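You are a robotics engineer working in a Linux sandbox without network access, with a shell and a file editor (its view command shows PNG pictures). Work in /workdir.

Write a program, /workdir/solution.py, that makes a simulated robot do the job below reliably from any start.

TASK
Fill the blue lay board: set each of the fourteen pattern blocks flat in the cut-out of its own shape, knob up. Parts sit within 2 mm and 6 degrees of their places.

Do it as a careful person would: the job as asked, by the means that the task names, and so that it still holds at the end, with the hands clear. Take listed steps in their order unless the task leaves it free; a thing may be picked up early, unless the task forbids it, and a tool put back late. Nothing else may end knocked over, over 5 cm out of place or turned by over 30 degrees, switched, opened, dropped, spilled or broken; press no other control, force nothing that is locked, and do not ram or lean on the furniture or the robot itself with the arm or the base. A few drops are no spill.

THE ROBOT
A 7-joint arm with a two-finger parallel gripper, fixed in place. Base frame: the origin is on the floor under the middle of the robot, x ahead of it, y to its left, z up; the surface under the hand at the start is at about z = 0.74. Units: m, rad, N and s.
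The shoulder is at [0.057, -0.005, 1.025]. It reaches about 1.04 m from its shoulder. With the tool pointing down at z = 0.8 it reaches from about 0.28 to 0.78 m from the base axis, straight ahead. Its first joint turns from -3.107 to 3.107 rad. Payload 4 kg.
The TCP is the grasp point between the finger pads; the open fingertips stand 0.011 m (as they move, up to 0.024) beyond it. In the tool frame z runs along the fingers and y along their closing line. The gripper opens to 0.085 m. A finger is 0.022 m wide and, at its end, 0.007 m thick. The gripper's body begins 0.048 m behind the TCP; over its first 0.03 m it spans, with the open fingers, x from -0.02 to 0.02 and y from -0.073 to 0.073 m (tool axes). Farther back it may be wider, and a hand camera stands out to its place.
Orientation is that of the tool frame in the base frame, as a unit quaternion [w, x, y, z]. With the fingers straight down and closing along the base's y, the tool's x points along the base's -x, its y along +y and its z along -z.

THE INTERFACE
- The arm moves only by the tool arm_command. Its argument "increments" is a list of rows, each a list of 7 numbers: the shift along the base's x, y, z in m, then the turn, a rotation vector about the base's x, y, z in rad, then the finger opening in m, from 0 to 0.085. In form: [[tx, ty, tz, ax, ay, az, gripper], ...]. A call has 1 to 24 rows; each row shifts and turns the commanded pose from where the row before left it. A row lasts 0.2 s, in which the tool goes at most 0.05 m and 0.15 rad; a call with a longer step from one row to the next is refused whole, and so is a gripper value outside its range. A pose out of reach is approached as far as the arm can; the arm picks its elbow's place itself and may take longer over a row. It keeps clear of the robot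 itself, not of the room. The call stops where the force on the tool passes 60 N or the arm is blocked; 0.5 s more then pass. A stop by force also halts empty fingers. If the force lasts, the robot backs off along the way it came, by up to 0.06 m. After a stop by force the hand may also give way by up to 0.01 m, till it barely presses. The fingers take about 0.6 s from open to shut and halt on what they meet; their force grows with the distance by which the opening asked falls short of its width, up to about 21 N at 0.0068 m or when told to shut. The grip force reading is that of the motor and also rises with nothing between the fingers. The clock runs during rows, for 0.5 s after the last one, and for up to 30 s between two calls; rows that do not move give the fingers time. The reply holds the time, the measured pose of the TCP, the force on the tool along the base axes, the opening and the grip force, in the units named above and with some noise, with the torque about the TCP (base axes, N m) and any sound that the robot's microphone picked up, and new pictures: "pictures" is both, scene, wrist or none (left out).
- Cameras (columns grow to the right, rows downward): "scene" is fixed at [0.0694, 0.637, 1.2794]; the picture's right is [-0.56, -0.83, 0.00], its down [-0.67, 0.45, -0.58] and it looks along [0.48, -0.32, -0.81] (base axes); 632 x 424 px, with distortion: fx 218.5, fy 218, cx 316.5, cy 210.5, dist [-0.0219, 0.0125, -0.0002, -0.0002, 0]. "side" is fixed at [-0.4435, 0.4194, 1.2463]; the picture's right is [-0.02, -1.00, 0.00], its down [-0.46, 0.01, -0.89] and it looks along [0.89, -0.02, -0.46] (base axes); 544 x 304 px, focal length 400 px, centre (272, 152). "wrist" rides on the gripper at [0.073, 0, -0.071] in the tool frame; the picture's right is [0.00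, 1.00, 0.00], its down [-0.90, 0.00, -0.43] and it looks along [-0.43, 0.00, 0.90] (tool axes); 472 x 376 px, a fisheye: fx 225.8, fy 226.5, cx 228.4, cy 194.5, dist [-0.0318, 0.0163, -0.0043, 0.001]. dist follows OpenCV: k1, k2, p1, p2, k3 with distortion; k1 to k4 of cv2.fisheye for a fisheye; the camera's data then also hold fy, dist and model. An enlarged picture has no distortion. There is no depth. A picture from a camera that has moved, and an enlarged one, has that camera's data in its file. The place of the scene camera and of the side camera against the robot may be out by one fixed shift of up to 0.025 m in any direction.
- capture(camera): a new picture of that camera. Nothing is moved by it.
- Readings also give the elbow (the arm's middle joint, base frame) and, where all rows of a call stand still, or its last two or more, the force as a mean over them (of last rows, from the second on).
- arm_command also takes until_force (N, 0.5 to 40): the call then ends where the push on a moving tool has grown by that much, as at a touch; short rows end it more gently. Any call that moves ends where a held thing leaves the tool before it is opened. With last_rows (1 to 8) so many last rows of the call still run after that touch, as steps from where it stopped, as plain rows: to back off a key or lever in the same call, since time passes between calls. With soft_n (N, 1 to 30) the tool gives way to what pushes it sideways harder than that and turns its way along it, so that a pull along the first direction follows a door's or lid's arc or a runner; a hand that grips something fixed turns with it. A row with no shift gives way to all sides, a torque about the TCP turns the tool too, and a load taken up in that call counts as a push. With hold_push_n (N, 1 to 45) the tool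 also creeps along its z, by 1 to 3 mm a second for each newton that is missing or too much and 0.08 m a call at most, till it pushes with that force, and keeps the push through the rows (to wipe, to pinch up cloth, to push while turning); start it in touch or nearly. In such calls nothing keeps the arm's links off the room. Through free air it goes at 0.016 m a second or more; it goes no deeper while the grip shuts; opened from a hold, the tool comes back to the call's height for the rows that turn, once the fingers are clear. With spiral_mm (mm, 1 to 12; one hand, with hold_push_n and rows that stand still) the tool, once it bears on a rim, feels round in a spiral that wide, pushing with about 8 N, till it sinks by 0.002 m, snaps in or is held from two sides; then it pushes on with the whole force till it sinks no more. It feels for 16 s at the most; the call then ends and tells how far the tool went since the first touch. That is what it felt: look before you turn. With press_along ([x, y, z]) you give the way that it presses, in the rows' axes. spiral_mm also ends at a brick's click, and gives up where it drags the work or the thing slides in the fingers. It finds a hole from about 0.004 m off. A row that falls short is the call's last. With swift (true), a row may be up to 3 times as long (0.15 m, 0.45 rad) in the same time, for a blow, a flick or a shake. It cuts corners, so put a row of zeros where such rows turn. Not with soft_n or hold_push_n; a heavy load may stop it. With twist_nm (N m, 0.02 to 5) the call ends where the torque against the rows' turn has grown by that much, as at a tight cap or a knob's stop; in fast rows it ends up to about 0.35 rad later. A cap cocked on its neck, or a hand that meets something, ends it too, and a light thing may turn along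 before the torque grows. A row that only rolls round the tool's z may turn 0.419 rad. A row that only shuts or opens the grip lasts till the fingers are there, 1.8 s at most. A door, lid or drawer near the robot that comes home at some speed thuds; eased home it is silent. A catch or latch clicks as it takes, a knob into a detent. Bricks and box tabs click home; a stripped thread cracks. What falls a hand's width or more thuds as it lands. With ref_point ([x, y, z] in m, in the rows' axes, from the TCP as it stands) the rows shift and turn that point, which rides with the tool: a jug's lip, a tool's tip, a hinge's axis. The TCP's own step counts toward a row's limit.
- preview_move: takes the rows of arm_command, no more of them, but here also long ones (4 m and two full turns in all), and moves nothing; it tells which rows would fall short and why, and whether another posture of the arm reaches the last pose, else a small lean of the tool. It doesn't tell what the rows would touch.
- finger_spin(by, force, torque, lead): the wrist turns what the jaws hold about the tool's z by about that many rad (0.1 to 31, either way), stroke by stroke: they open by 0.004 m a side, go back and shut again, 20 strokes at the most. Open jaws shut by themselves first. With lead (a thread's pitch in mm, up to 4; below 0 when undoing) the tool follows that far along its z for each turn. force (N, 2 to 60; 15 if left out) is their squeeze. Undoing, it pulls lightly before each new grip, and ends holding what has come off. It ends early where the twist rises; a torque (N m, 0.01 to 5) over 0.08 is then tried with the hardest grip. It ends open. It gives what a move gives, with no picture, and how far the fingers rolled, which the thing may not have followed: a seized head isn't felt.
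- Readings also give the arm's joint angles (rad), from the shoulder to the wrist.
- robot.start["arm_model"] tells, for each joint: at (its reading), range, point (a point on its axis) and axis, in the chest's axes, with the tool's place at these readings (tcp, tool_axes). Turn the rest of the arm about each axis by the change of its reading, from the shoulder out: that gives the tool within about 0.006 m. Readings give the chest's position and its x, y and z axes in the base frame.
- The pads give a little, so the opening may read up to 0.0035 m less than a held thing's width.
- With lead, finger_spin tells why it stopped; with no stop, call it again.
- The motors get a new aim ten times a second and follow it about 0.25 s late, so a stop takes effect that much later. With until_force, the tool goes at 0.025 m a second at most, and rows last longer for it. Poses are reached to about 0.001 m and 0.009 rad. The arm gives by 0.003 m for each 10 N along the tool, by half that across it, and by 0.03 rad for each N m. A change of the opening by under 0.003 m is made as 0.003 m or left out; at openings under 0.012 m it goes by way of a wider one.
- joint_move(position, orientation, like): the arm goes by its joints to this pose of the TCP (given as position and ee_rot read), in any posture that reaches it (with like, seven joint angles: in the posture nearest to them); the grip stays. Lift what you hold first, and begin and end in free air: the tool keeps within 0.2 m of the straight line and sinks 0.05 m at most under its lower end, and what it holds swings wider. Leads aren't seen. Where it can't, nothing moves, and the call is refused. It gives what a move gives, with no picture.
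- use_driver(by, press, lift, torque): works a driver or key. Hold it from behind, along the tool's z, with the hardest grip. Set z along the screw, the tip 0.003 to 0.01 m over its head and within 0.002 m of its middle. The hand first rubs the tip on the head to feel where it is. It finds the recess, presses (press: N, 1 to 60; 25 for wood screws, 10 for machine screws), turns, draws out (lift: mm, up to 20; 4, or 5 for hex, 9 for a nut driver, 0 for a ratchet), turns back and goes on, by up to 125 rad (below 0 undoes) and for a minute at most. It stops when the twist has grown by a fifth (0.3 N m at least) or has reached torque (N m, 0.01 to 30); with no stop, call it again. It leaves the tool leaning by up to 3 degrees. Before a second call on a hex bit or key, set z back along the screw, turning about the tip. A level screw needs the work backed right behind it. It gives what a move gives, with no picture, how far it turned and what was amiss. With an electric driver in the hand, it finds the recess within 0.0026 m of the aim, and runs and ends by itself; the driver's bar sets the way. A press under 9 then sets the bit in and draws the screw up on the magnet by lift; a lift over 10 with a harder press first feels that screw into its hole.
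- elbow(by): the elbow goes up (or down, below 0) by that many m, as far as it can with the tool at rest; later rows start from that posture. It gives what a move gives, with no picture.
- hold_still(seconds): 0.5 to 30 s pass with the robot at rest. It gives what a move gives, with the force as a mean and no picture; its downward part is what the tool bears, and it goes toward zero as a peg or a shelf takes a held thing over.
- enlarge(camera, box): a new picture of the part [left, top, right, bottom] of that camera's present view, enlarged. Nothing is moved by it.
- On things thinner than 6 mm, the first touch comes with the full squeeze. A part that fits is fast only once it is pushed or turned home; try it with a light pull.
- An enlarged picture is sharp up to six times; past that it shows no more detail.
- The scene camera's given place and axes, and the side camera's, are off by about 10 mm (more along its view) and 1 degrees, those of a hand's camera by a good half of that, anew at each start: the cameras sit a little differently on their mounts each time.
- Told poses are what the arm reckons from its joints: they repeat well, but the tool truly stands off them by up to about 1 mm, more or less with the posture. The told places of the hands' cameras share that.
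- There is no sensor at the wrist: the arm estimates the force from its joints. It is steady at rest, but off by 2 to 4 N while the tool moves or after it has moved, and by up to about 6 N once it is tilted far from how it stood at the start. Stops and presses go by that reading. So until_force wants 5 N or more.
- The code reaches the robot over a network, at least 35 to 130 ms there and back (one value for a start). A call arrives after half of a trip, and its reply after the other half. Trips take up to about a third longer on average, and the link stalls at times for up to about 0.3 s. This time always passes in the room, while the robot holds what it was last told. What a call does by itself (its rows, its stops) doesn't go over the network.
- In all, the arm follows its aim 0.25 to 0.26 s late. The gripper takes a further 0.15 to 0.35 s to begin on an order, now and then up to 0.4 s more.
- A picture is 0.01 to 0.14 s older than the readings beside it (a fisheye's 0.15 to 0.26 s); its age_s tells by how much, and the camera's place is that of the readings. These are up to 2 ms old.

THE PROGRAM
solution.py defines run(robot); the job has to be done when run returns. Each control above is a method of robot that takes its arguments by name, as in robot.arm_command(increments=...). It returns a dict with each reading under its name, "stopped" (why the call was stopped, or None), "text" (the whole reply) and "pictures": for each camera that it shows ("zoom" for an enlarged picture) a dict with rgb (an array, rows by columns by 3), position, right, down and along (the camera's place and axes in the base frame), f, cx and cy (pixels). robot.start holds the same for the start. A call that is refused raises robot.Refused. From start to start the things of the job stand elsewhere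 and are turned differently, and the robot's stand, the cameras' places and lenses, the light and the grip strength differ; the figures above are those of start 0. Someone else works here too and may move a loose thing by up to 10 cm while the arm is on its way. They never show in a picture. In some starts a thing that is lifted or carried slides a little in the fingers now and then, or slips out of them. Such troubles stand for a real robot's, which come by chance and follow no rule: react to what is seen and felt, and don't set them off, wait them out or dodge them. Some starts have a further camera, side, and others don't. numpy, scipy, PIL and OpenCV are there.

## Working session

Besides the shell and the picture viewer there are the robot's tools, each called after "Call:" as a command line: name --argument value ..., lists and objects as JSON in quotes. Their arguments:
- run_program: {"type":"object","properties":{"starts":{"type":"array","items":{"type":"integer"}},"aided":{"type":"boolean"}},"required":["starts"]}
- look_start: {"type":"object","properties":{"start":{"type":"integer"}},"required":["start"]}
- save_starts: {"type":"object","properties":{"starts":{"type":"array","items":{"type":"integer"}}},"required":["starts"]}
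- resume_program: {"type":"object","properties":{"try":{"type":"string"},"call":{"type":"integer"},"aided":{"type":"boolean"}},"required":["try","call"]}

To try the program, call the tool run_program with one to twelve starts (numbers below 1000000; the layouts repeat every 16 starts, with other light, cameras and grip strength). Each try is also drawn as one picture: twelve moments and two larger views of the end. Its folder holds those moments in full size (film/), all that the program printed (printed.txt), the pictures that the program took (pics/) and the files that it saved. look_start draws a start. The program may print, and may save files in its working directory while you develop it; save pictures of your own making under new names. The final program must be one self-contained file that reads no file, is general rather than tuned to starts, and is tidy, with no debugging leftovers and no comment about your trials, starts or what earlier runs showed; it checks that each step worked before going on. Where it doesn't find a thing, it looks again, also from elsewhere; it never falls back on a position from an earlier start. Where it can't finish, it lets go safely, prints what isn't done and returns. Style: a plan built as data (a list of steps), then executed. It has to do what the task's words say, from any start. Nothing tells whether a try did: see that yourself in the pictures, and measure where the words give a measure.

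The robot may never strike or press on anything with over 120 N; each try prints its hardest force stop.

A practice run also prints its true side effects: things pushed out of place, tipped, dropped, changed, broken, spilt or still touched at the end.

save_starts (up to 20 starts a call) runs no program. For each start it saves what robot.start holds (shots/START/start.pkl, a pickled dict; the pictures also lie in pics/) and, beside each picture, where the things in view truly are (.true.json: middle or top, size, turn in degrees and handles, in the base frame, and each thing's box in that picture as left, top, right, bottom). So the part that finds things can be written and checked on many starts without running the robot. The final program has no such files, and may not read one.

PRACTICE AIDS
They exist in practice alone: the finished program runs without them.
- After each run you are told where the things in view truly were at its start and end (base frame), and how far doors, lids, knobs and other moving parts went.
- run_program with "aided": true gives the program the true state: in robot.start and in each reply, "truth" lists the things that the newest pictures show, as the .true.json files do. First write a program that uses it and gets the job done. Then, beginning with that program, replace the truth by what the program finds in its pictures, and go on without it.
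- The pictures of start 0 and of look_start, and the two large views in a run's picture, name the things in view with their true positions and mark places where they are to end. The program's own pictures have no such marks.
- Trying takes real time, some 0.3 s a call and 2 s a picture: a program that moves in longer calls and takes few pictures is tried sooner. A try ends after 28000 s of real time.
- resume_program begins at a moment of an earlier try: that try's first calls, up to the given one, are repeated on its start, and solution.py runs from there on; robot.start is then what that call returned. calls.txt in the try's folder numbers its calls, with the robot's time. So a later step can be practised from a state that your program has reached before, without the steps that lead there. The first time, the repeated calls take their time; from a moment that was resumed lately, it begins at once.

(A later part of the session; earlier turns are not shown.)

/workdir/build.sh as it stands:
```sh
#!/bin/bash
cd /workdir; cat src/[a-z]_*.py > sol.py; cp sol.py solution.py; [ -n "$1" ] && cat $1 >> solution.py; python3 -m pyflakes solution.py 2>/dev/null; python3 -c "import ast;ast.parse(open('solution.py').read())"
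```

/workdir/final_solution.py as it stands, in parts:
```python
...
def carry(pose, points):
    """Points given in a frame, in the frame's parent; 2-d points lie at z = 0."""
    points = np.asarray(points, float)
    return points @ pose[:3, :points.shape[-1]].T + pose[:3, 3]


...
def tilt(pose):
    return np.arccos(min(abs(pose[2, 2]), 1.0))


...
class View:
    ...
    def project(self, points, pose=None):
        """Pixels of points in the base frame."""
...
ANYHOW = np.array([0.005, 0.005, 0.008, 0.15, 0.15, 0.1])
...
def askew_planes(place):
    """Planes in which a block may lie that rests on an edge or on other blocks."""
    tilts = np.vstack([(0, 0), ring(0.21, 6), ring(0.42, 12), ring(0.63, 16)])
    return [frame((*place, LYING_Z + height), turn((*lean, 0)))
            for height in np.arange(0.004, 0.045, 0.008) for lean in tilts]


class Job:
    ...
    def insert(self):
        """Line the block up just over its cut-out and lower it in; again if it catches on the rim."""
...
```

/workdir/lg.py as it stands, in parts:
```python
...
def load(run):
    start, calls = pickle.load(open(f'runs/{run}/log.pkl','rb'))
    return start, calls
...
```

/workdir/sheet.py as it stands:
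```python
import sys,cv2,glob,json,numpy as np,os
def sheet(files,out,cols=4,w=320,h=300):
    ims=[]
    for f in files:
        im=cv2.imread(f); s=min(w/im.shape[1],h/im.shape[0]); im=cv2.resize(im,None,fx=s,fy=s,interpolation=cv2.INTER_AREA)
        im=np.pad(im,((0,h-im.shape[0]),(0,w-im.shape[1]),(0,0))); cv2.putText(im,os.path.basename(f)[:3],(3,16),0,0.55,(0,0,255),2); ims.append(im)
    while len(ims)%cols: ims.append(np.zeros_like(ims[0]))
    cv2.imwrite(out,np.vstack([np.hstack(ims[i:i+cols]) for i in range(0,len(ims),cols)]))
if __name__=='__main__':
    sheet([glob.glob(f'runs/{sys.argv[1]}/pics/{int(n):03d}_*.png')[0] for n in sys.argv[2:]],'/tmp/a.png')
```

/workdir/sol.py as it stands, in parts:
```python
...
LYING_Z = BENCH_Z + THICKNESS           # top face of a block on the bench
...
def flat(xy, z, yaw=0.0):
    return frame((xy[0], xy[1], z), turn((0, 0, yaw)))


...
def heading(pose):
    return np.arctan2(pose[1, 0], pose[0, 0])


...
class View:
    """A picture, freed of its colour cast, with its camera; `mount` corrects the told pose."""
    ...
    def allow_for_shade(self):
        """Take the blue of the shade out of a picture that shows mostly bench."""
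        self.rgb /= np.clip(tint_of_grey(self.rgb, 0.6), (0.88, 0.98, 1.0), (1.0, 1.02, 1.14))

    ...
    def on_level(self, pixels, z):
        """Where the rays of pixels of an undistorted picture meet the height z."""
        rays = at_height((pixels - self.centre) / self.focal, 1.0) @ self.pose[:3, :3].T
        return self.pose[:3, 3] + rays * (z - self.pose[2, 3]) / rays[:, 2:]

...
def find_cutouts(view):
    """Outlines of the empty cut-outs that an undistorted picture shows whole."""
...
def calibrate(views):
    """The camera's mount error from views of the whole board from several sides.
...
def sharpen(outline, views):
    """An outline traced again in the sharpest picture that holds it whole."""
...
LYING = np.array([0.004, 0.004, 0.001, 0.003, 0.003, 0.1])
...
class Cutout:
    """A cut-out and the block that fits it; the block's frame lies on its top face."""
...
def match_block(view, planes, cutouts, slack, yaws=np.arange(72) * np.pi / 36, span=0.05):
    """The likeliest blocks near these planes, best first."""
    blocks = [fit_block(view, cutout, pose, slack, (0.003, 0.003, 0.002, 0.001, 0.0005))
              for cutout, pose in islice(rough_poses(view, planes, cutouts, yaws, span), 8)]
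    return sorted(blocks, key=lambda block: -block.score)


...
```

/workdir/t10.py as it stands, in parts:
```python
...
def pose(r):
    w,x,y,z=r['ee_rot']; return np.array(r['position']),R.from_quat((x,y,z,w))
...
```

```bash
cd /workdir && sed -n 330,620p src/g_job.py; cat src/h_plan.py; cat dbg.py; cat lg.py; cat tp.py
```

```text
            grasp = grasp_pose(block, yaw, 0.0)
            hold = np.linalg.inv(grasp) @ block.pose
            goal = self.moved @ block.cutout.seat @ np.linalg.inv(hold)
            if arm.allows(grasp) and arm.allows(goal):
                rolling = abs(arm.roll_at(grasp) - arm.roll) + abs(arm.roll_at(goal) - arm.roll_at(grasp))
                in_view = np.mean(carry(hold, block.cutout.seam)[:, 0] > FINGER_HALF_WIDTH)
                cost = self.awkwardness(grasp) + self.awkwardness(goal) + 0.1 * rolling - 2.5 * np.sqrt(in_view)
                options.append((cost, [backed_off(block, grasp, 0.05), grasp, raised(goal, 0.04), goal]))
        return by_cost(options)

    def free_places(self, here, radius):
        """The three best places on the bench, free and in easy reach, for a thing that is now `here`."""
        arm, options = self.arm, []
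        others = [place for place in self.litter if np.linalg.norm(place - here) > 0.03]
        for along in np.arange(-0.48, 0.49, 0.03):
            for across in np.arange(-0.12, 0.07, 0.03):
                place = carry(arm.bench, (along, across))[:2]
                if 0.40 < np.linalg.norm(place - arm.shoulder[:2]) < 0.62 and not self.on_board(place, radius + 0.02):
                    gap = min((np.linalg.norm(place - other) for other in others), default=1) - radius
                    options.append((30 * max(0.075 - gap, 0) + np.linalg.norm(place - here), place))
        return by_cost(options)[:3]

    def free_poses(self):
        """Poses for the block at such places, best first."""
        here, yaw = self.block.pose[:2, 3], heading(self.block.pose)
        return [flat(place, LYING_Z, yaw + self.arm.swing(here, place) + more)
                for place in self.free_places(here, self.block.cutout.radius) for more in (0, 0.8, -0.8, 1.6, -1.6)]

    def ways_to_fetch(self):
        """Grasps with a leaning hand, best first, each with the poses that lead to a free place."""
        arm, block = self.arm, self.block
        options, rests = [], self.free_poses()
        for lean in LEANS:
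            for yaw in YAWS:
                grasp = grasp_pose(block, yaw, lean)
                if arm.allows(grasp) and arm.allows(backed_off(block, grasp, 0.05)):
                    cost = abs(lean) + 0.2 * self.awkwardness(grasp) + 3 * max(arm.excess(grasp), -0.03)
                    options.append((cost, grasp))
        for grasp in by_cost(options):
            goals = [rest @ np.linalg.inv(block.pose) @ grasp for rest in rests]
            for goal in islice(filter(arm.allows, goals), 1):
                yield [backed_off(block, grasp, 0.05), grasp, raised(goal, 0.05), goal]

    def bring_near(self):
        """Choose the grasp; a block in an awkward place is first moved to a free one."""
        way = self.arm.first_reachable(self.ways_to_seat())
        if way is None:
            way = self.arm.first_reachable(self.ways_to_fetch())
            if way is None:
                raise Trouble("a block is out of reach")
            trace("fetch", np.degrees(tilt(way[1])), way[1][:3, 3], way[3][:3, 3])
            self.grasp = way[1]
            self.pick()
            self.set_down(way[3] @ self.hold)
            self.identify(self.block.pose[:2, 3])
            way = self.arm.first_reachable(self.ways_to_seat())
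        if way is None:
            raise Trouble("a block is out of reach")
        self.grasp = way[1]

    def pick(self):
        """Look once more from close by, then take the block by its knob and lift it."""
        arm, block, cutout = self.arm, self.block, self.block.cutout
        arm.opening = APPROACH_OPENING
        arm.travel(arm.aloft(backed_off(block, self.grasp, 0.05)))
        view = arm.close_up(carry(block.pose, ring(cutout.radius + 0.012)))
        grasp = self.grasp
        if view.sees(block.edge).mean() > 0.4:
            seen = fit_block(view, cutout, block.pose, LYING if block.pose[2, 3] < LYING_Z + 0.002 else IN_HAND)
            trace("pre-grasp", round(seen.score, 2), (seen.pose[:3, 3] - block.pose[:3, 3]) * 1e3)
            if seen.score < 0.5:
                raise Trouble("a block was moved")
            grasp = frame(carry(seen.pose, cutout.knob) - carry(block.pose, cutout.knob)) @ grasp
            block.pose = seen.pose
        if arm.shift(backed_off(block, grasp, 0.022), until_force=12) or arm.shift(grasp, 0.005, until_force=10):
            self.balked.append(grasp)
            raise Trouble("the fingers met something on their way down")
        self.close_on(block, 1.4 * KNOB_RADIUS)
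        arm.rise()

    def close_on(self, block, least):
        """Shut the fingers; what they hold must be no thinner than `least` and no thicker than a knob."""
        self.block = block
        self.arm.grip(0.0)
        trace("grip", self.arm.width)
        if not least < self.arm.width < 2.5 * KNOB_RADIUS:
            raise Trouble("the fingers did not get hold of a block")
        self.litter = [other for other in self.litter if np.linalg.norm(other - block.pose[:2, 3]) > 0.03]
        self.note_hold(block.pose)

    def note_hold(self, pose):
        self.hold = np.linalg.inv(self.arm.pose) @ pose
        self.arm.load = carry(self.hold, at_height(self.block.cutout.edge[::8], -THICKNESS))

    def pose_for(self, goal):
        """The tool pose that brings the held block to a goal."""
        return goal @ np.linalg.inv(self.hold)

    def set_down(self, goal):
        """Carry the block to a pose on the bench and leave it there."""
        arm = self.arm
        arm.travel(arm.aloft(self.pose_for(goal)))
        arm.shift(self.pose_for(raised(goal, -0.001)), 0.005, until_force=TOUCH)
        self.block.pose = arm.pose @ self.hold
        self.let_go()
        self.litter.append(self.block.pose[:2, 3])

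    def let_go(self, retreat=0.0):
        """Open the fingers, draw them back by `retreat` and lift them clear."""
        arm = self.arm
        self.hold, arm.load = None, np.zeros((0, 3))
        for _ in range(3):
            arm.grip(max(RELEASE_OPENING, arm.width + 0.008) if arm.width < 0.07 else OPEN)
            if arm.width > arm.opening - 0.004:
                break
        if retreat:
            arm.shift(arm.pose @ frame((0, 0, -retreat)), 0.005)
        arm.rise()

    def ways_to_right(self, block):
        """Series of poses that take a toppled block leaning back and set it down leaning forward."""
        arm, here = self.arm, block.pose[:2, 3]
        grasps = list(righting_grasps(block, BOARD_Z - RECESS if self.on_board(here) else BENCH_Z))
        places = [flat(place, BENCH_Z, yaw) for place in self.free_places(here, 0.05) for yaw in YAWS]
        for grasp, release in grasps if block.cutout.failures % 3 else grasps[::-1]:
            above = grasp @ frame((0, 0, -0.06))
            if arm.allows(raised(grasp, 0.005)) and arm.allows(above):
                goals = by_cost((abs(arm.roll_at(goal)) + 20 * max(arm.excess(goal), -0.08), goal)
                                for goal in places @ release if arm.allows(raised(goal, 0.005)))
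                yield from ([above, grasp, raised(goal, 0.07), goal] for goal in goals[:24:4])

    def set_upright(self):
        """Take a block that lies on its side to the bench, and tip it back onto its base there."""
        arm, place, self.toppled = self.arm, self.toppled, None
        points = at_height(place + ring(0.06), BOARD_Z + THICKNESS)
        arm.opening = RELEASE_OPENING
        self.look_at(points, LOOK_Z)
        view = arm.close_up(points)
        view.allow_for_shade()
        block = self.toppled_block(view, place)
        way = block and arm.first_reachable(self.ways_to_right(block))
        if way is None:
            raise Trouble("a block on its side cannot be taken")
        above, grasp, over, goal = way
        trace("right", np.degrees(tilt(grasp)), grasp[:3, 3], goal[:3, 3])
        block.cutout.failures += 1
        arm.travel(above)
        if arm.shift(grasp @ frame((0, 0, -0.012)), 0.005, until_force=TOUCH):
            raise Trouble("the fingers met something on their way down")
        arm.shift(grasp @ frame((0, 0, 0.002)), 0.002, until_force=TOUCH)
        self.close_on(block, EMPTY)
        arm.rise()
        arm.travel(arm.aloft(over))
        arm.shift(goal, 0.004, until_force=TOUCH)
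        self.block.pose = arm.pose @ self.hold
        self.let_go(0.025)
        self.litter.append(self.block.pose[:2, 3])
        self.spots.insert(0, self.block.pose[:2, 3])

    # ----- seating it

    def bring_over(self):
        self.nearby = self.moved
        self.arm.travel(self.arm.aloft(self.pose_for(self.moved @ self.block.cutout.seat)))

    def measure(self):
        """The held block's pose and that of its seat, from one picture."""
        arm, cutout = self.arm, self.block.cutout
        guess = arm.pose @ self.hold
        view = arm.close_up(np.vstack([carry(guess, 1.2 * cutout.edge), carry(self.nearby @ cutout.seat, ring(0.055))]))
        block = fit_block(view, cutout, guess, IN_HAND)
        if block.score < 0.85:  # it may have slid in the fingers
            trace("  weak", round(block.score, 2))
            planes = [arm.pose @ frame((0, 0, sink), turn((0, pitch, 0))) @ self.hold
                      for sink in (-0.004, 0, 0.004, 0.008) for pitch in np.arange(-3, 4) * 0.13]
            others = match_block(view, planes, [cutout], ANYHOW, np.arange(-9, 10) * np.pi / 36, 0.02)
            block = max([block] + [other for other in others if self.fits_hand(other)], key=lambda block: block.score)
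        if block.score < 0.6:
            raise Trouble("a block is no longer in the hand as it was")
        self.note_hold(block.pose)
        self.fit_board(view, [block])
        seat = self.nearby @ cutout.seat
        rel = np.linalg.inv(seat) @ block.pose
        trace("  held", round(block.score, 2), rel[:3, 3] * 1e3, np.degrees(Rotation.from_matrix(rel[:3, :3]).as_rotvec()), "misfit %.2f" % (cutout.misfit(block.pose, seat) * 1e3), "knob", carry(self.hold, cutout.knob) * 1e3, "tilt %.1f" % np.degrees(tilt(self.hold)))
        return block.pose, seat

    def fits_hand(self, block):
        """Whether a block's knob would be between the fingers."""
        middle = carry(np.linalg.inv(self.arm.pose) @ block.pose, (*block.cutout.knob, KNOB_HEIGHT / 2))
        return np.all(np.abs(middle - (0, 0, 0.02)) < (0.015, 0.004, 0.015))

    def insert(self):
        """Line the block up just over its cut-out and lower it in; again if it catches on the rim."""
        arm, cutout = self.arm, self.block.cutout
        pose, seat = self.measure()
        for tolerance in np.linspace(0.0012, 0.0022, 6):
            for _ in range(4):
                goal = self.pose_for(raised(seat, RECESS + HOVER))
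                if arm.wall_excess(goal) > 0 or arm.shift(goal, 0.005, until_force=12):
                    raise Trouble("something is in the way over a cut-out")
                pose, seat = self.measure()
                if cutout.misfit(pose, seat) < PLAY:
                    break
            stopped = arm.shift(self.pose_for(raised(seat, -0.001)), 0.002, until_force=TOUCH)
            trace("lowered", stopped)
            pose, seat = self.measure()
            if cutout.proud(pose, seat) < tolerance:
                return
            trace("on rim")
            arm.shift(raised(arm.pose, RECESS + HOVER), 0.005)
        raise Trouble("a block does not go into its cut-out")

    def judge(self, view, cutout):
        """Whether a picture shows a block lying flat in its cut-out; notes just where."""
        cutout.rest = None
        block = fit_block(view, cutout, self.nearby @ cutout.seat, IN_HAND * (1, 1, 2, 3, 3, 1))
        self.fit_board(view, [block])
        seat = self.nearby @ cutout.seat
        trace("judge", self.cutouts.index(cutout), round(block.score, 2), "misfit %.2f proud %.2f" % (cutout.misfit(block.pose, seat) * 1e3, cutout.proud(block.pose, seat) * 1e3))
        if block.score > 0.7 and cutout.misfit(block.pose, seat) < 0.002 and cutout.proud(block.pose, seat) < 0.002:
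            rest = np.linalg.inv(self.nearby) @ fit_block(view, cutout, seat, FLUSH, (0.0015, 0.0005)).pose
            cutout.rest = flat(rest[:2, 3], SEATED_Z, heading(rest))
        return cutout.rest is not None

    def check(self):
        """See that the block stayed in when the fingers left it."""
        cutout = self.block.cutout
        self.inspected = False
        view = self.arm.close_up(carry(self.nearby @ cutout.seat, ring(max(cutout.radius + 0.015, 0.06))))
        if not self.judge(view, cutout):
            self.block.pose = self.nearby @ cutout.seat
            raise Trouble("a block does not lie flat in its cut-out")
        self.block = None

    def inspect(self):
        """Look at every block on the board once more."""
        self.searches += 1
        self.arm.opening = APPROACH_OPENING
        for numbers, points in self.tiles:
            self.nearby = self.moved
            self.look_at(carry(self.moved, points), LOOK_Z + 0.01)
            view = self.arm.close_up(carry(self.moved, points))
            for cutout in (self.cutouts[number] for number in numbers):
                if cutout.rest is not None and not self.judge(view, cutout):
                    cutout.failures += 1
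                    self.hints.append((self.moved @ cutout.seat)[:2, 3])
        self.inspected = True

    # ----- when a step fails

    def put_aside(self):
        """Put a block that is still held on a free part of the bench."""
        arm = self.arm
        if self.holding and self.block is not None:
            arm.rise()
            goals = [self.pose_for(rest) for rest in self.free_poses()]
            way = arm.first_reachable([arm.aloft(goal), goal] for goal in goals if arm.allows(goal))
            if way is None:
                raise Trouble("there is no way to a free place")
            self.set_down(way[1] @ self.hold)

    def put_down(self):
        """Lower a block that is still held onto whatever is under it."""
        arm = self.arm
        if self.holding:
            height = carry(arm.pose, arm.load)[:, 2].min() - BENCH_Z
            arm.shift(raised(arm.pose, -height), 0.005, until_force=TOUCH)

    def start_over(self):
        """Get the hand empty and aloft; the bench is then searched afresh."""
        arm, block, self.block = self.arm, self.block, None
        if block is not None:
            block.cutout.failures += 1
            self.hints.append((block.pose if self.hold is None else arm.pose @ self.hold)[:2, 3])
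            self.spots = []
        if arm.opening < RELEASE_OPENING:
            self.let_go()
        arm.rise()

    def park(self):
        arm = self.arm
        arm.rise()
        arm.opening = OPEN
        pose = arm.within_bounds(raised(arm.pose, max(SURVEY_Z + 0.03 - arm.pose[2, 3], 0)))
        arm.travel(pose)


# ---------------------------------------------------------------- the plan

MAX_PLANS = 120
MAX_SEARCHES = 6        # in a row that turn up nothing


@dataclass
class Step:
    action: Callable
    arguments: tuple = ()


def make_plan(job):
    """The steps that are left, as far as they can be told from what is known now."""
    may_search = job.searches < MAX_SEARCHES
    if not job.cutouts:
        opening = [Step(job.find_board), Step(job.arm.untwist), Step(job.read_board), Step(job.survey)]
        return opening if may_search else []
    if job.toppled is not None:
        return [Step(job.set_upright)]
    if job.wanted and job.spots:
        return [step for spot in job.spots[:len(job.wanted)] for step in (
            Step(job.identify, (spot,)),
            Step(job.bring_near),
            Step(job.pick),
            Step(job.bring_over),
            Step(job.insert),
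            Step(job.let_go),
            Step(job.check))]
    if job.wanted and may_search:
        return [Step(job.follow_board), Step(job.survey)]
    if not job.inspected and job.searches < MAX_SEARCHES + 2:
        return [Step(job.follow_board), Step(job.inspect)]
    return []


def execute(robot, plan):
    """Run the steps until one fails; returns whether all of them worked."""
    for step in plan:
        try:
            step.action(*step.arguments)
        except (Trouble, robot.Refused, ValueError, IndexError, cv2.error) as trouble:
            print(f"{step.action.__name__}: {trouble}")
            trace("TROUBLE", step.action.__name__, repr(trouble))
            return False
    return True


def run(robot):
    job = Job(robot)
    for _ in range(MAX_PLANS):
        plan = make_plan(job)
        if not plan:
            break
        if not execute(robot, plan):
            for remedy in (job.put_aside, job.put_down, job.start_over, job.arm.untwist):
                execute(robot, [Step(remedy)])
    execute(robot, [Step(job.park)])
    if not job.cutouts:
        print("Not done: the board could not be read, and no block was moved.")
    elif job.missing:
        places = [np.round((job.moved @ cutout.seat)[:2, 3], 3).tolist() for cutout in job.missing]
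        print(f"Not done: no block lies flat in the cut-outs at {places}.")
    else:
        print(f"All {BLOCK_COUNT} blocks lie in their cut-outs.")


# ---- development logging (not part of the final program)
import pickle as _pickle, traceback as _tb, time as _time
np.set_printoptions(precision=2, suppress=True, linewidth=200)
_run = run
_out = None
_calls = []
def trace(*words):
    print("%3d" % len(_calls), *[np.round(w, 4).tolist() if isinstance(w, np.ndarray) and np.abs(w).max() < 1.0 and words[0] in ("identify", "fetch", "bench") else w for w in words], file=_out, flush=True)
class _Spy:
    def __init__(self, robot):
        self._r = robot; self.start = robot.start; self.Refused = robot.Refused
    def __getattr__(self, name):
        def call(**kw):
            try:
                r = getattr(self._r, name)(**kw)
            except self._r.Refused as e:
                _calls.append((name, kw, "refused " + str(e))); trace("REFUSED", name, str(e)[:200]); raise
            _calls.append((name, kw, {k: v for k, v in r.items() if k != "pictures"} | {"pictures": {c: dict(p, rgb=cv2.imencode(".png", p["rgb"])[1]) for c, p in r.get("pictures", {}).items()}}))
            if r.get("stopped") and "until_force" not in kw: trace("STOPPED", r["stopped"])
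            extra = [k for k in r if "sound" in k or "heard" in k]
            if extra: trace("SOUND", {k: r[k] for k in extra})
            return r
        return call
def run(robot):
    global _out
    _out = open("out.txt", "w"); t0 = _time.time()
    try:
        _run(_Spy(robot))
    except Exception:
        _tb.print_exc(file=_out); _tb.print_exc()
    finally:
        _pickle.dump((robot.start, _calls), open("log.pkl", "wb")); trace("real s", round(_time.time() - t0), "cpu", round(_time.process_time())); _out.close()
import pickle, cv2, numpy as np
def load(run):
    start, calls = pickle.load(open(f'runs/{run}/log.pkl','rb'))
    return start, calls
def pic(calls, i):
    """picture dict of call number i (1-based, as in out.txt)"""
    r = calls[i-1][2]
    p = dict(next(iter(r['pictures'].values())))
    p['rgb'] = cv2.imdecode(p['rgb'], cv2.IMREAD_UNCHANGED)
    return p
def bgr(calls,i): return pic(calls,i)['rgb'][...,::-1].copy()
import sys,re
from lg import *
import sol
from sol import *
def context(run):
    s,c=load(run)
    L=open(f'runs/{run}/out.txt').read().split('\n')
    ml=[l for l in L if ' mount ' in l][0]
    nums=[float(v) for v in re.findall(r'-?\d+\.?\d*(?:e-?\d+)?',ml.split('mount')[1])]
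    ov=[int(l.split()[0]) for l in L if ' overview ' in l]
    class R: start=s
    arm=Arm(R); arm.mount=nudge(np.array(nums[:6])*1e-3); arm.tint=np.median([tint_of_grey(pic(c,i)['rgb']) for i in ov],axis=0)
    def view(i):
        j=i-1
        while isinstance(c[j][2],str) or 'position' not in c[j][2]: j-=1
        arm.note(c[j][2]); return arm.view(pic(c,i))
    return c,L,view
if __name__=='__main__':
    ims=[]
    for run,ids in (('010_start0',(460,533,854,1008)),('010_start13',(496,861))):
        c,L,view=context(run)
        for i in ids:
            rgb=cv2.GaussianBlur(view(i).rgb,(0,0),1.2)
            r,g,b,t=channels(rgb)
            ratio=(r-g)/np.maximum(r-b,1)
            im=cv2.applyColorMap(np.clip(ratio*255/0.8,0,255).astype(np.uint8),cv2.COLORMAP_TURBO)
            im[(r-b)<0.1*t]=0
            ims.append(im)
    h=max(i.shape[0] for i in ims); w=max(i.shape[1] for i in ims)
    ims=[np.pad(i,((0,h-i.shape[0]),(0,w-i.shape[1]),(0,0))) for i in ims]
    out=np.vstack([np.hstack(ims[:3]),np.hstack(ims[3:6])])
    bar=cv2.applyColorMap(np.tile(np.linspace(0,255,out.shape[1]).astype(np.uint8),(24,1)),cv2.COLORMAP_TURBO)
    for k in range(8): cv2.putText(bar,'|%.1f'%(k/10),(int(k/8*out.shape[1]),18),0,0.6,(255,255,255),2)
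    cv2.imwrite('/tmp/a.png',np.vstack([out,bar]))
```

```bash
cd /workdir && ./build.sh dbg.py && python3 sheet.py 038_start5013 4 5 6 7 8 9 10 11 12 13 14 15 16 17 18 19 20 21 22 23 2>&1 | tail -1; ls runs/038_start5013/pics | head -70
```

```text
IndexError: list index out of range
000_scene.json
000_scene.png
000_side.json
000_side.png
000_wrist.json
000_wrist.png
004_wrist.json
004_wrist.png
005_zoom.json
005_zoom.png
006_zoom.json
006_zoom.png
007_zoom.json
007_zoom.png
008_zoom.json
008_zoom.png
009_zoom.json
009_zoom.png
010_zoom.json
010_zoom.png
011_zoom.json
011_zoom.png
012_zoom.json
012_zoom.png
013_zoom.json
013_zoom.png
014_zoom.json
014_zoom.png
015_zoom.json
015_zoom.png
016_zoom.json
016_zoom.png
018_zoom.json
018_zoom.png
019_zoom.json
019_zoom.png
020_zoom.json
020_zoom.png
024_zoom.json
024_zoom.png
029_zoom.json
029_zoom.png
033_zoom.json
033_zoom.png
038_zoom.json
038_zoom.png
042_zoom.json
042_zoom.png
047_zoom.json
047_zoom.png
051_zoom.json
051_zoom.png
055_zoom.json
055_zoom.png
060_zoom.json
060_zoom.png
066_zoom.json
066_zoom.png
070_zoom.json
070_zoom.png
075_wrist.json
075_wrist.png
079_zoom.json
079_zoom.png
084_zoom.json
084_zoom.png
088_zoom.json
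088_zoom.png
092_zoom.json
092_zoom.png
```

Call:
run_program --starts '[5013]' --aided true

```text
start 5013: the program ran to its end; ended at 560 s after 494 calls; force stops 0; side effects: none; picture: runs/039_start5013/film.png
truly, at the start (base frame, m): skirt block middle [0.708, -0.263, 0.753], turned 131.0 degrees; skirt block middle [0.468, 0.229, 0.753], turned -96.0 degrees; bodice block middle [0.42, -0.473, 0.753], turned 110.0 degrees; bodice block middle [0.694, 0.318, 0.753], turned -8.0 degrees; bodice block middle [0.451, 0.355, 0.753], turned 147.0 degrees; bodice block middle [0.434, -0.252, 0.753], turned -145.0 degrees; sleeve block middle [0.421, 0.521, 0.753], turned -157.0 degrees; sleeve block middle [0.61, -0.464, 0.753], turned 8.0 degrees; yoke block middle [0.569, 0.463, 0.753], turned -92.0 degrees; collar block middle [0.401, -0.095, 0.753], turned 113.0 degrees; facing block middle [0.564, 0.351, 0.753], turned 4.0 degrees; pocket block middle [0.56, -0.226, 0.753], turned 22.0 degrees; cuff block middle [0.511, -0.365, 0.753], turned -165.0 degrees; cuff block middle [0.723, 0.453, 0.753], turned 2.0 degrees
truly, at the end (base frame, m): skirt block middle [0.534, 0.121, 0.767], turned -90.0 degrees; skirt block middle [0.534, 0.056, 0.767], turned 90.0 degrees; bodice block middle [0.641, 0.129, 0.767], turned -90.0 degrees; bodice block middle [0.641, 0.071, 0.767], turned -90.0 degrees; bodice block middle [0.642, 0.011, 0.767], turned -90.0 degrees; bodice block middle [0.642, -0.047, 0.767], turned -90.0 degrees; sleeve block middle [0.62, -0.117, 0.767], turned -90.0 degrees; sleeve block middle [0.566, -0.02, 0.767], turned -90.0 degrees; yoke block middle [0.667, -0.116, 0.767], turned -90.0 degrees;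 collar block middle [0.519, -0.019, 0.767], turned -90.0 degrees; facing block middle [0.564, -0.085, 0.767], turned -89.0 degrees; pocket block middle [0.565, -0.134, 0.767], turned -90.0 degrees; cuff block middle [0.483, -0.008, 0.767], turned -90.0 degrees; cuff block middle [0.52, -0.098, 0.767], turned -90.0 degrees; lay board middle [0.575, 0.002, 0.749], turned -90.0 degrees
identify: no block where one was expected
All 14 blocks lie in their cut-outs.
```

```bash
cd /workdir && cp fallback_final_v3.py solution.py && sed -n 1,60p runs/039_start5013/out.txt && sed -n 1,12p runs/038_start5013/calls.txt && cat runs/038_start5013/pics/005_zoom.json
```

```text
  5 overview 14
 23 overview 14
 27 overview 14
 31 overview 14
 35 overview 14
 35 mount [-2.34  1.19  6.78] [11.04 -1.5   4.29] 0.03655129954577035
 35 bench [0.5755, 0.0045] -1.5707963267948968 [0.583, 0.0163] -1.5608956904667965
 55 spots 15 [[0.566, 0.466], [0.561, -0.222], [0.514, 0.22], [0.517, -0.365], [0.56, 0.344], [0.444, 0.227], [0.426, 0.519], [0.71, -0.257], [0.458, 0.359], [0.435, -0.25], [0.403, -0.095], [0.43, -0.473], [0.612, -0.465], [0.692, 0.313], [0.718, 0.456]]
 60 identify [0.5664, 0.4656] 0 0.97 [0.5659, 0.4648, 0.7469] 0.0
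 64 pre-grasp 0.99 [0.28 0.01 0.24]
 67 grip 0.0127
 71   board 270 270 [-0.07  0.68  1.23] [-0.59  0.19  0.87]
 71   held 0.99 [-0.26 -0.87 36.91] [-0.02  0.14  0.21] misfit 1.00 knob [-0.66  0.72 26.74] tilt 0.2
 73   board 190 190 [-0.18  0.6   1.38] [-1.04  0.32  0.34]
 73   held 0.99 [-0.69 -0.01  5.92] [0.05 0.26 0.27] misfit 0.85 knob [-0.73  0.33 26.79] tilt 0.3
 75   board 248 248 [-0.3   0.7   1.42] [-1.4   0.37  0.68]
 75   held 0.99 [0.76 0.   6.  ] [ 0.23 -0.48  0.23] misfit 0.90 knob [-0.87  0.11 26.5 ] tilt 0.2
 77   board 181 181 [-0.42  0.75  1.34] [-1.58  0.41  0.3 ]
 77   held 0.99 [-0.24  0.7   5.72] [ 0.    0.19 -0.21] misfit 0.83 knob [-0.5   0.39 26.39] tilt 0.2
 79   board 268 268 [-0.35  0.84  1.39] [-1.89  0.45  0.62]
 79   held 0.99 [ 0.38 -0.62  6.81] [ 0.04  0.2  -0.22] misfit 0.83 knob [-0.45  0.07 26.37] tilt 0.2
 80 lowered None
 81   board 181 181 [-0.34  0.93  1.37] [-2.05  0.43  0.32]
 81   held 0.99 [-0.4   0.46 -0.01] [-0.1  -0.3   0.28] misfit 0.75 knob [-0.49  0.43 26.63] tilt 0.2
 84   board 222 222 [-0.49  0.64  1.08] [-2.07  0.45  0.39]
 84 judge 0 1.0 misfit 0.77 proud 0.07
 88 identify [0.561, -0.222] 2 1.0 [0.5596, -0.223, 0.7463] 0.0
 92 pre-grasp 0.99 [ 0.12 -0.35  0.61]
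 95 grip 0.0127
 99   board 316 316 [0.23 0.82 0.79] [-0.41  0.02 -0.65]
 99   held 0.98 [ 0.24 -0.73 36.86] [-0.29  0.15  0.69] misfit 1.01 knob [-0.    0.16 27.02] tilt 0.3
101   board 283 283 [0.17 0.96 1.47] [-1.33 -0.19 -0.79]
101   held 0.98 [-0.39  0.15  5.83] [0.24 0.01 0.3 ] misfit 0.52 knob [-0.61 -0.09 26.78] tilt 0.3
102 lowered None
103   board 234 237 [-0.12  0.74  1.35] [-1.5   0.08 -0.52]
103   held 0.98 [ 0.17 -0.07 -0.2 ] [ 0.26 -0.11 -0.23] misfit 0.27 knob [-0.61  0.44 26.81] tilt 0.3
106   board 339 339 [-0.04  1.16  0.97] [-1.78  0.2  -0.22]
106 judge 2 0.99 misfit 0.23 proud -0.18
110 identify [0.5141, 0.2195] 10 1.0 [0.462, 0.2302, 0.7464] 0.2
114 pre-grasp 1.0 [0.86 0.05 0.42]
117 grip 0.0127
122   board 948 948 [ 0.47 -0.56  0.74] [-0.88 -1.32  0.33]
122   held 1.0 [ 0.69  0.04 37.83] [ 0.25  0.02 -0.59] misfit 1.08 knob [-0.04 -0.35 26.76] tilt 0.8
124   board 531 532 [ 0.67 -0.38  1.07] [-1.13 -1.32  0.33]
124   held 0.99 [-0.65 -0.35  6.08] [ 0.27  0.07 -0.11] misfit 0.83 knob [ 0.01  0.02 26.79] tilt 0.8
126   board 528 530 [ 0.68 -0.37  1.12] [-1.12 -1.22  0.34]
126   held 0.99 [-0.17  0.35  6.37] [-0.2   0.24 -0.12] misfit 0.51 knob [ 0.02  0.02 26.71] tilt 0.7
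127 lowered None
128   board 417 417 [ 0.5  -0.32  0.93] [-0.98 -1.12  0.78]
128   held 0.99 [ 0.44 -0.2  -0.13] [ 0.46 -0.24  0.36] misfit 0.79 knob [-0.08 -0.04 26.79] tilt 0.8
131   board 691 691 [ 0.59 -0.46  0.86] [-0.79 -0.82  0.32]
131 judge 10 0.99 misfit 0.82 proud 0.43
135 identify [0.5167, -0.3651] 8 0.92 [0.5144, -0.3637, 0.7463] 0.0
139 pre-grasp 0.98 [-0.28 -0.43  0.39]
142 grip 0.0127
146   board 307 311 [0.86 0.02 0.76] [-1.42 -0.61 -0.32]
146   held 0.96 [ 0.19 -0.1  37.62] [ 0.16 -0.33  0.04] misfit 0.22 knob [ 0.15  0.4  25.84] tilt 0.2
148   board 226 227 [0.89 0.13 1.1 ] [-1.58 -0.42  1.27]
148   held 0.96 [-0.08  0.16  5.89] [ 0.12  0.14 -0.06] misfit 0.20 knob [ 0.17  0.33 25.7 ] tilt 0.2
149 lowered None
1 0.1 s preview_move
2 0.2 s preview_move
3 4.0 s arm_command
4 4.0 s capture
5 4.1 s enlarge
6 4.2 s enlarge
7 4.3 s enlarge
8 4.4 s enlarge
9 4.4 s enlarge
10 4.5 s enlarge
11 4.6 s enlarge
12 4.6 s enlarge
{"position": [0.6346, -0.0425, 1.0671], "right": [-0.9999, -0.0107, -0.0007], "down": [-0.0099, 0.9022, 0.4312], "along": [-0.004, 0.4312, -0.9023], "f": 354.8, "cx": 132.9, "cy": 402.2, "age_s": 0.188}
```

```bash
cd /workdir && ls runs/038_start5013/pics/*.png | sed 's/.*\///; s/_.*//' | tr '\n' ' ' | cut -c1-1200; wc -l runs/038_start5013/calls.txt
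```

```text
000 000 000 004 005 006 007 008 009 010 011 012 013 014 015 016 018 019 020 024 029 033 038 042 047 051 055 060 066 070 075 079 084 088 092 098 1000 1003 1007 1012 1025 1029 102 1036 1038 1040 1044 1046 1049 1053 1057 1065 1067 1069 1072 1076 107 1080 1087 1089 1091 1094 1098 1104 1112 1114 1116 1119 1123 1127 1134 1136 1138 1140 1142 1145 1149 1155 1163 1165 1167 116 1170 1174 1178 1186 1188 1190 1193 1197 119 1201 1216 121 1220 1227 1229 1231 1234 1238 1242 1247 125 1260 1265 1272 1274 1276 1279 1283 1287 1291 1295 1299 129 1303 1307 134 143 145 147 149 153 157 162 170 172 174 177 180 182 185 187 191 193 195 198 200 203 206 208 210 223 228 232 236 240 245 249 253 261 263 265 268 272 277 284 287 289 292 294 297 299 302 304 308 310 312 315 317 320 324 329 333 337 341 345 349 354 361 363 365 368 371 374 376 379 381 384 386 389 391 404 408 412 416 421 425 429 434 441 443 445 447 449 451 454 457 460 462 464 467 469 472 474 477 479 492 496 500 504 508 512 517 522 529 531 533 535 538 540 543 545 549 551 554 559 563 567 571 575 579 583 588 595 597 599 602 604 607 609 612 614 617 619 623 625 628 633 637 641 645 649 653 657 662 669 671 673 676 678 680 683 685 688 690 693 695 698 701 713 71
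1251 runs/038_start5013/calls.txt
```

```bash
cd /workdir && python3 sheet.py 038_start5013 5 157 162 170 172 174 177 180 182 185 187 191 193 195 198 200 && sed -n 150,215p runs/038_start5013/calls.txt | tr '\n' ';'
```

```text
150 167.7 s arm_command;151 167.7 s enlarge;152 168.9 s arm_command;153 169.0 s enlarge;154 170.5 s arm_command;155 170.6 s enlarge;156 172.0 s arm_command;157 173.2 s arm_command;158 173.2 s enlarge;159 174.7 s arm_command;160 174.8 s enlarge;161 176.2 s arm_command;162 177.4 s arm_command;163 177.4 s enlarge;164 179.0 s arm_command;165 179.0 s enlarge;166 180.4 s arm_command;167 181.6 s arm_command;168 181.6 s enlarge;169 182.9 s arm_command;170 182.9 s enlarge;171 184.7 s arm_command;172 184.8 s enlarge;173 186.2 s arm_command;174 187.4 s arm_command;175 187.4 s enlarge;176 188.6 s arm_command;177 188.7 s enlarge;178 190.2 s arm_command;179 190.4 s enlarge;180 191.8 s arm_command;181 192.9 s arm_command;182 193.0 s enlarge;183 194.2 s arm_command;184 194.3 s enlarge;185 195.9 s arm_command;186 196.0 s enlarge;187 197.4 s arm_command;188 198.8 s arm_command;189 198.8 s preview_move;190 198.9 s preview_move;191 202.0 s arm_command;192 205.1 s arm_command;193 206.8 s arm_command;194 208.4 s arm_command;195 208.4 s preview_move;196 208.5 s preview_move;197 211.5 s arm_command;198 211.5 s capture;199 211.7 s preview_move;200 211.7 s preview_move;201 215.5 s arm_command;202 215.5 s enlarge;203 215.6 s preview_move;204 215.7 s preview_move;205 217.8 s arm_command;206 217.9 s enlarge;207 218.0 s preview_move;208 218.1 s preview_move;209 220.2 s arm_command;210 220.3 s enlarge;211 220.4 s preview_move;212 220.4 s preview_move;213 222.6 s arm_command;214 222.7 s enlarge;215 222.8 s preview_move;
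```

View /tmp/a.png

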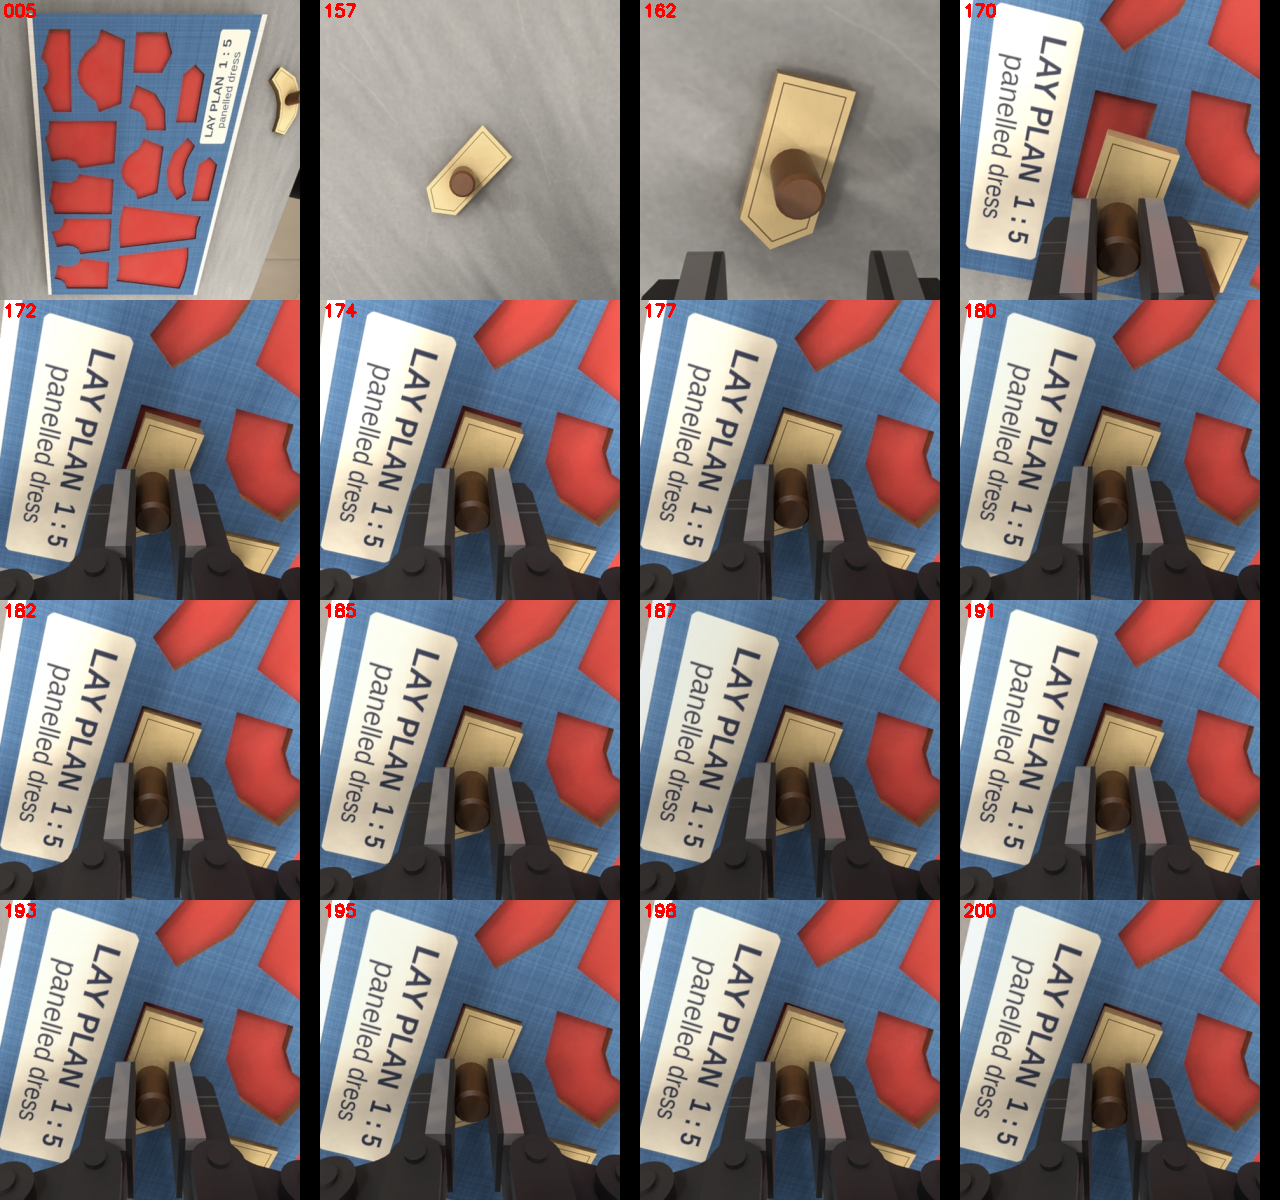

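```bash
cd /workdir && cat > rec.py <<'EOF'
import json,glob,sys,cv2,numpy as np
import sol
from sol import *
np.set_printoptions(precision=2,suppress=True,linewidth=200)
def P(run,n):
    f=glob.glob(f'runs/{run}/pics/{n:03d}_*.png')[0]
    d=json.load(open(f[:-3]+'json')); d['rgb']=cv2.imread(f)[...,::-1].copy(); return d
def board(run,ov,det):
    views=[View(P(run,n)) for n in ov]; details=[View(P(run,n)) for n in det]
    print([len(find_cutouts(v)) for v in views])
    overview=next(v for v in views if len(find_cutouts(v))==14)
    mount,err=calibrate(views)
    print('mount',mount[:3,3]*1e3,Rotation.from_matrix(mount[:3,:3]).as_rotvec()*1e3,err)
    for v in details: v.pose=v.told@np.linalg.inv(overview.told)@overview.pose
    outl=[sharpen(o,details) for o in find_cutouts(overview)]
    return mount,np.median([v.tint for v in views],axis=0),outl
if __name__=='__main__':
    run='038_start5013'
    mount,tint,outl=board(run,[5,24,29,33,38],[6,7,8,9,10,11,12,13,14,15,16,18,19,20])
    cuts=[Cutout(o) for o in outl]
    for i,o in enumerate(outl): print(i,o.middle.round(4),round(o.area*1e6),np.array(cv2.minAreaRect(o.points.astype(np.float32))[1])*1e3)
    v=View(P(run,157),mount,tint); v.allow_for_shade()
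    spot=v.on_level(np.array([v.size/2.]),LYING_Z)[0,:2]
    for b in match_block(v,[flat(spot,LYING_Z)],cuts,LYING): print(cuts.index(b.cutout),round(b.score,3),b.pose[:3,3]*1e3,np.degrees(heading(b.pose)))
    import pickle; pickle.dump((mount,tint,outl),open('/tmp/b5013.pkl','wb'))
EOF
python3 rec.py; grep -n "identify" runs/039_start5013/out.txt
```

```text
[14, 14, 14, 14, 14]
mount [-2.55  0.93  6.83] [11.41 -1.57  4.36] 0.031864178661313976
0 [ 0.67 -0.12] 1877 [30.88 71.58]
1 [ 0.62 -0.12] 2530 [49.1  70.71]
2 [ 0.57 -0.13] 1166 [38.86 33.41]
3 [ 0.52 -0.1 ] 1126 [23.02 52.83]
4 [ 0.56 -0.08] 1106 [28.87 56.45]
5 [ 0.64 -0.05] 3694 [84.11 51.11]
6 [ 0.52 -0.02] 1354 [30.33 72.14]
7 [ 0.56 -0.02] 2511 [48.94 70.18]
8 [ 0.48 -0.01] 1127 [23.49 51.71]
9 [0.64 0.02] 3671 [84.03 50.73]
10 [0.54 0.06] 5265 [111.93  61.59]
11 [0.64 0.07] 3565 [83.52 53.57]
12 [0.53 0.12] 5979 [105.72  71.4 ]
13 [0.64 0.13] 3579 [83.91 53.61]
8 0.829 [ 514.97 -362.97  746.36] -74.745346725068
8 0.829 [ 514.97 -362.97  746.36] -74.761722997983
3 0.755 [ 514.24 -362.79  747.57] -74.51733820733214
8 0.621 [ 514.87 -362.76  746.22] 105.26318045617361
3 0.365 [ 514.58 -362.7   747.05] 105.1434495846505
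4 0.29 [ 514.4  -364.67  746.02] -115.70158713441143
4 0.237 [ 512.69 -361.84  746.21] 64.86659949499199
4 0.178 [ 516.47 -364.71  746.2 ] -109.5644387732418
9: 60 identify [0.5664, 0.4656] 0 0.97 [0.5659, 0.4648, 0.7469] 0.0
27: 88 identify [0.561, -0.222] 2 1.0 [0.5596, -0.223, 0.7463] 0.0
39:110 identify [0.5141, 0.2195] 10 1.0 [0.462, 0.2302, 0.7464] 0.2
53:135 identify [0.5167, -0.3651] 8 0.92 [0.5144, -0.3637, 0.7463] 0.0
65:157 identify [0.56, 0.3442] 4 0.89 [0.5628, 0.3511, 0.7457] 0.0
85:186 identify [0.4436, 0.2272] 6 0.0 [0.4, 0.2146, 0.8106] 36.1
87:186 TROUBLE identify Trouble('no block where one was expected')
88:190 identify [0.4256, 0.5188] 1 1.0 [0.4194, 0.5259, 0.7468] 0.0
102:214 identify [0.7098, -0.2571] 12 1.0 [0.7127, -0.2584, 0.7472] 0.1
106:231 identify [0.6059, -0.2662] 12 1.0 [0.607, -0.2656, 0.747] 0.1
118:254 identify [0.458, 0.3594] 9 1.0 [0.454, 0.3571, 0.7464] 0.0
130:276 identify [0.4345, -0.2501] 5 1.0 [0.4306, -0.2502, 0.7465] 0.1
142:298 identify [0.403, -0.0953] 6 0.95 [0.401, -0.0942, 0.7455] 0.0
154:321 identify [0.4301, -0.4727] 13 1.0 [0.4274, -0.4729, 0.7463] 0.0
166:344 identify [0.6116, -0.465] 7 1.0 [0.6117, -0.4659, 0.7468] 0.0
170:361 identify [0.5165, -0.4161] 7 1.0 [0.517, -0.4165, 0.7466] 0.0
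182:383 identify [0.6922, 0.3126] 11 1.0 [0.6959, 0.3142, 0.7467] 0.0
186:401 identify [0.5763, 0.3349] 11 1.0 [0.5754, 0.3356, 0.7467] 0.0
198:423 identify [0.718, 0.4556] 3 0.86 [0.7221, 0.4556, 0.7469] 0.0
202:440 identify [0.5762, 0.3351] 3 1.0 [0.5762, 0.336, 0.7466] 0.0
```

```bash
cd /workdir && cat > /tmp/ov.py <<'EOF'
import sys; sys.path.insert(0,'/workdir')
from rec import *
import pickle
mount,tint,outl=pickle.load(open('/tmp/b5013.pkl','rb'))
cuts=[Cutout(o) for o in outl]
im=np.full((420,1300,3),255,np.uint8)
def dr(p,col,off):
    q=np.c_[-p[:,1],-p[:,0]]*10000+off
    cv2.polylines(im,[np.round(q).astype(np.int32)],True,col,1,cv2.LINE_AA)
dr(outl[3].points-outl[3].middle,(0,0,255),(320,210)); dr(outl[8].points-outl[8].middle,(255,0,0),(320,210))
dr(outl[3].points-outl[3].middle,(0,0,255),(970,210)); dr((outl[8].points-outl[8].middle)*(-1,1),(255,0,0),(970,210))
run='038_start5013'
v=View(P(run,157),mount,tint); v.allow_for_shade()
spot=v.on_level(np.array([v.size/2.]),LYING_Z)[0,:2]
bl=match_block(v,askew_planes(spot)+[flat(spot,LYING_Z)],cuts,ANYHOW)
for b in bl: print(cuts.index(b.cutout),round(b.score,3),b.pose[:3,3]*1e3,np.degrees(heading(b.pose)),np.degrees(tilt(b.pose)))
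bl=match_block(v,[flat(spot,LYING_Z)],cuts,LYING)
tiles_=[]
for b in (bl[0],bl[2]):
    t=cv2.resize(P(run,157)['rgb'][...,::-1],None,fx=4,fy=4,interpolation=cv2.INTER_CUBIC)
    px=(v.project(carry(b.pose,b.cutout.seam))+0.5)*4-0.5
    for p in px: cv2.circle(t,tuple(np.round(p).astype(int)),1,(0,0,255),-1)
    c=px.mean(0).astype(int); tiles_.append(t[c[1]-325:c[1]+325,c[0]-325:c[0]+325])
print(v.size,v.focal)
cv2.imwrite('/tmp/a.png',np.vstack([im,np.hstack(tiles_)]))
EOF
python3 /tmp/ov.py
```

```text
3 0.938 [ 514.28 -362.61  750.49] -74.66724466661472 6.788605276085971
3 0.934 [ 514.27 -362.58  750.6 ] -74.80713401284714 7.764394191561476
3 0.929 [ 514.31 -362.55  751.46] -74.15146916190253 6.842186743442231
3 0.9 [ 514.29 -362.36  752.24] -75.80331380484287 14.509283311953865
8 0.829 [ 514.62 -361.84  757.46] -74.36587098981526 25.74382424710952
8 0.792 [ 514.81 -362.5   752.8 ] -74.64693046805758 11.103298585449329
3 0.78 [ 515.13 -362.42  748.56] -74.8038648569054 16.888249554919476
3 0.734 [ 515.68 -362.05  751.62] -72.22089194238976 23.476637540966948
[472 472] [503.9 503.9]
```

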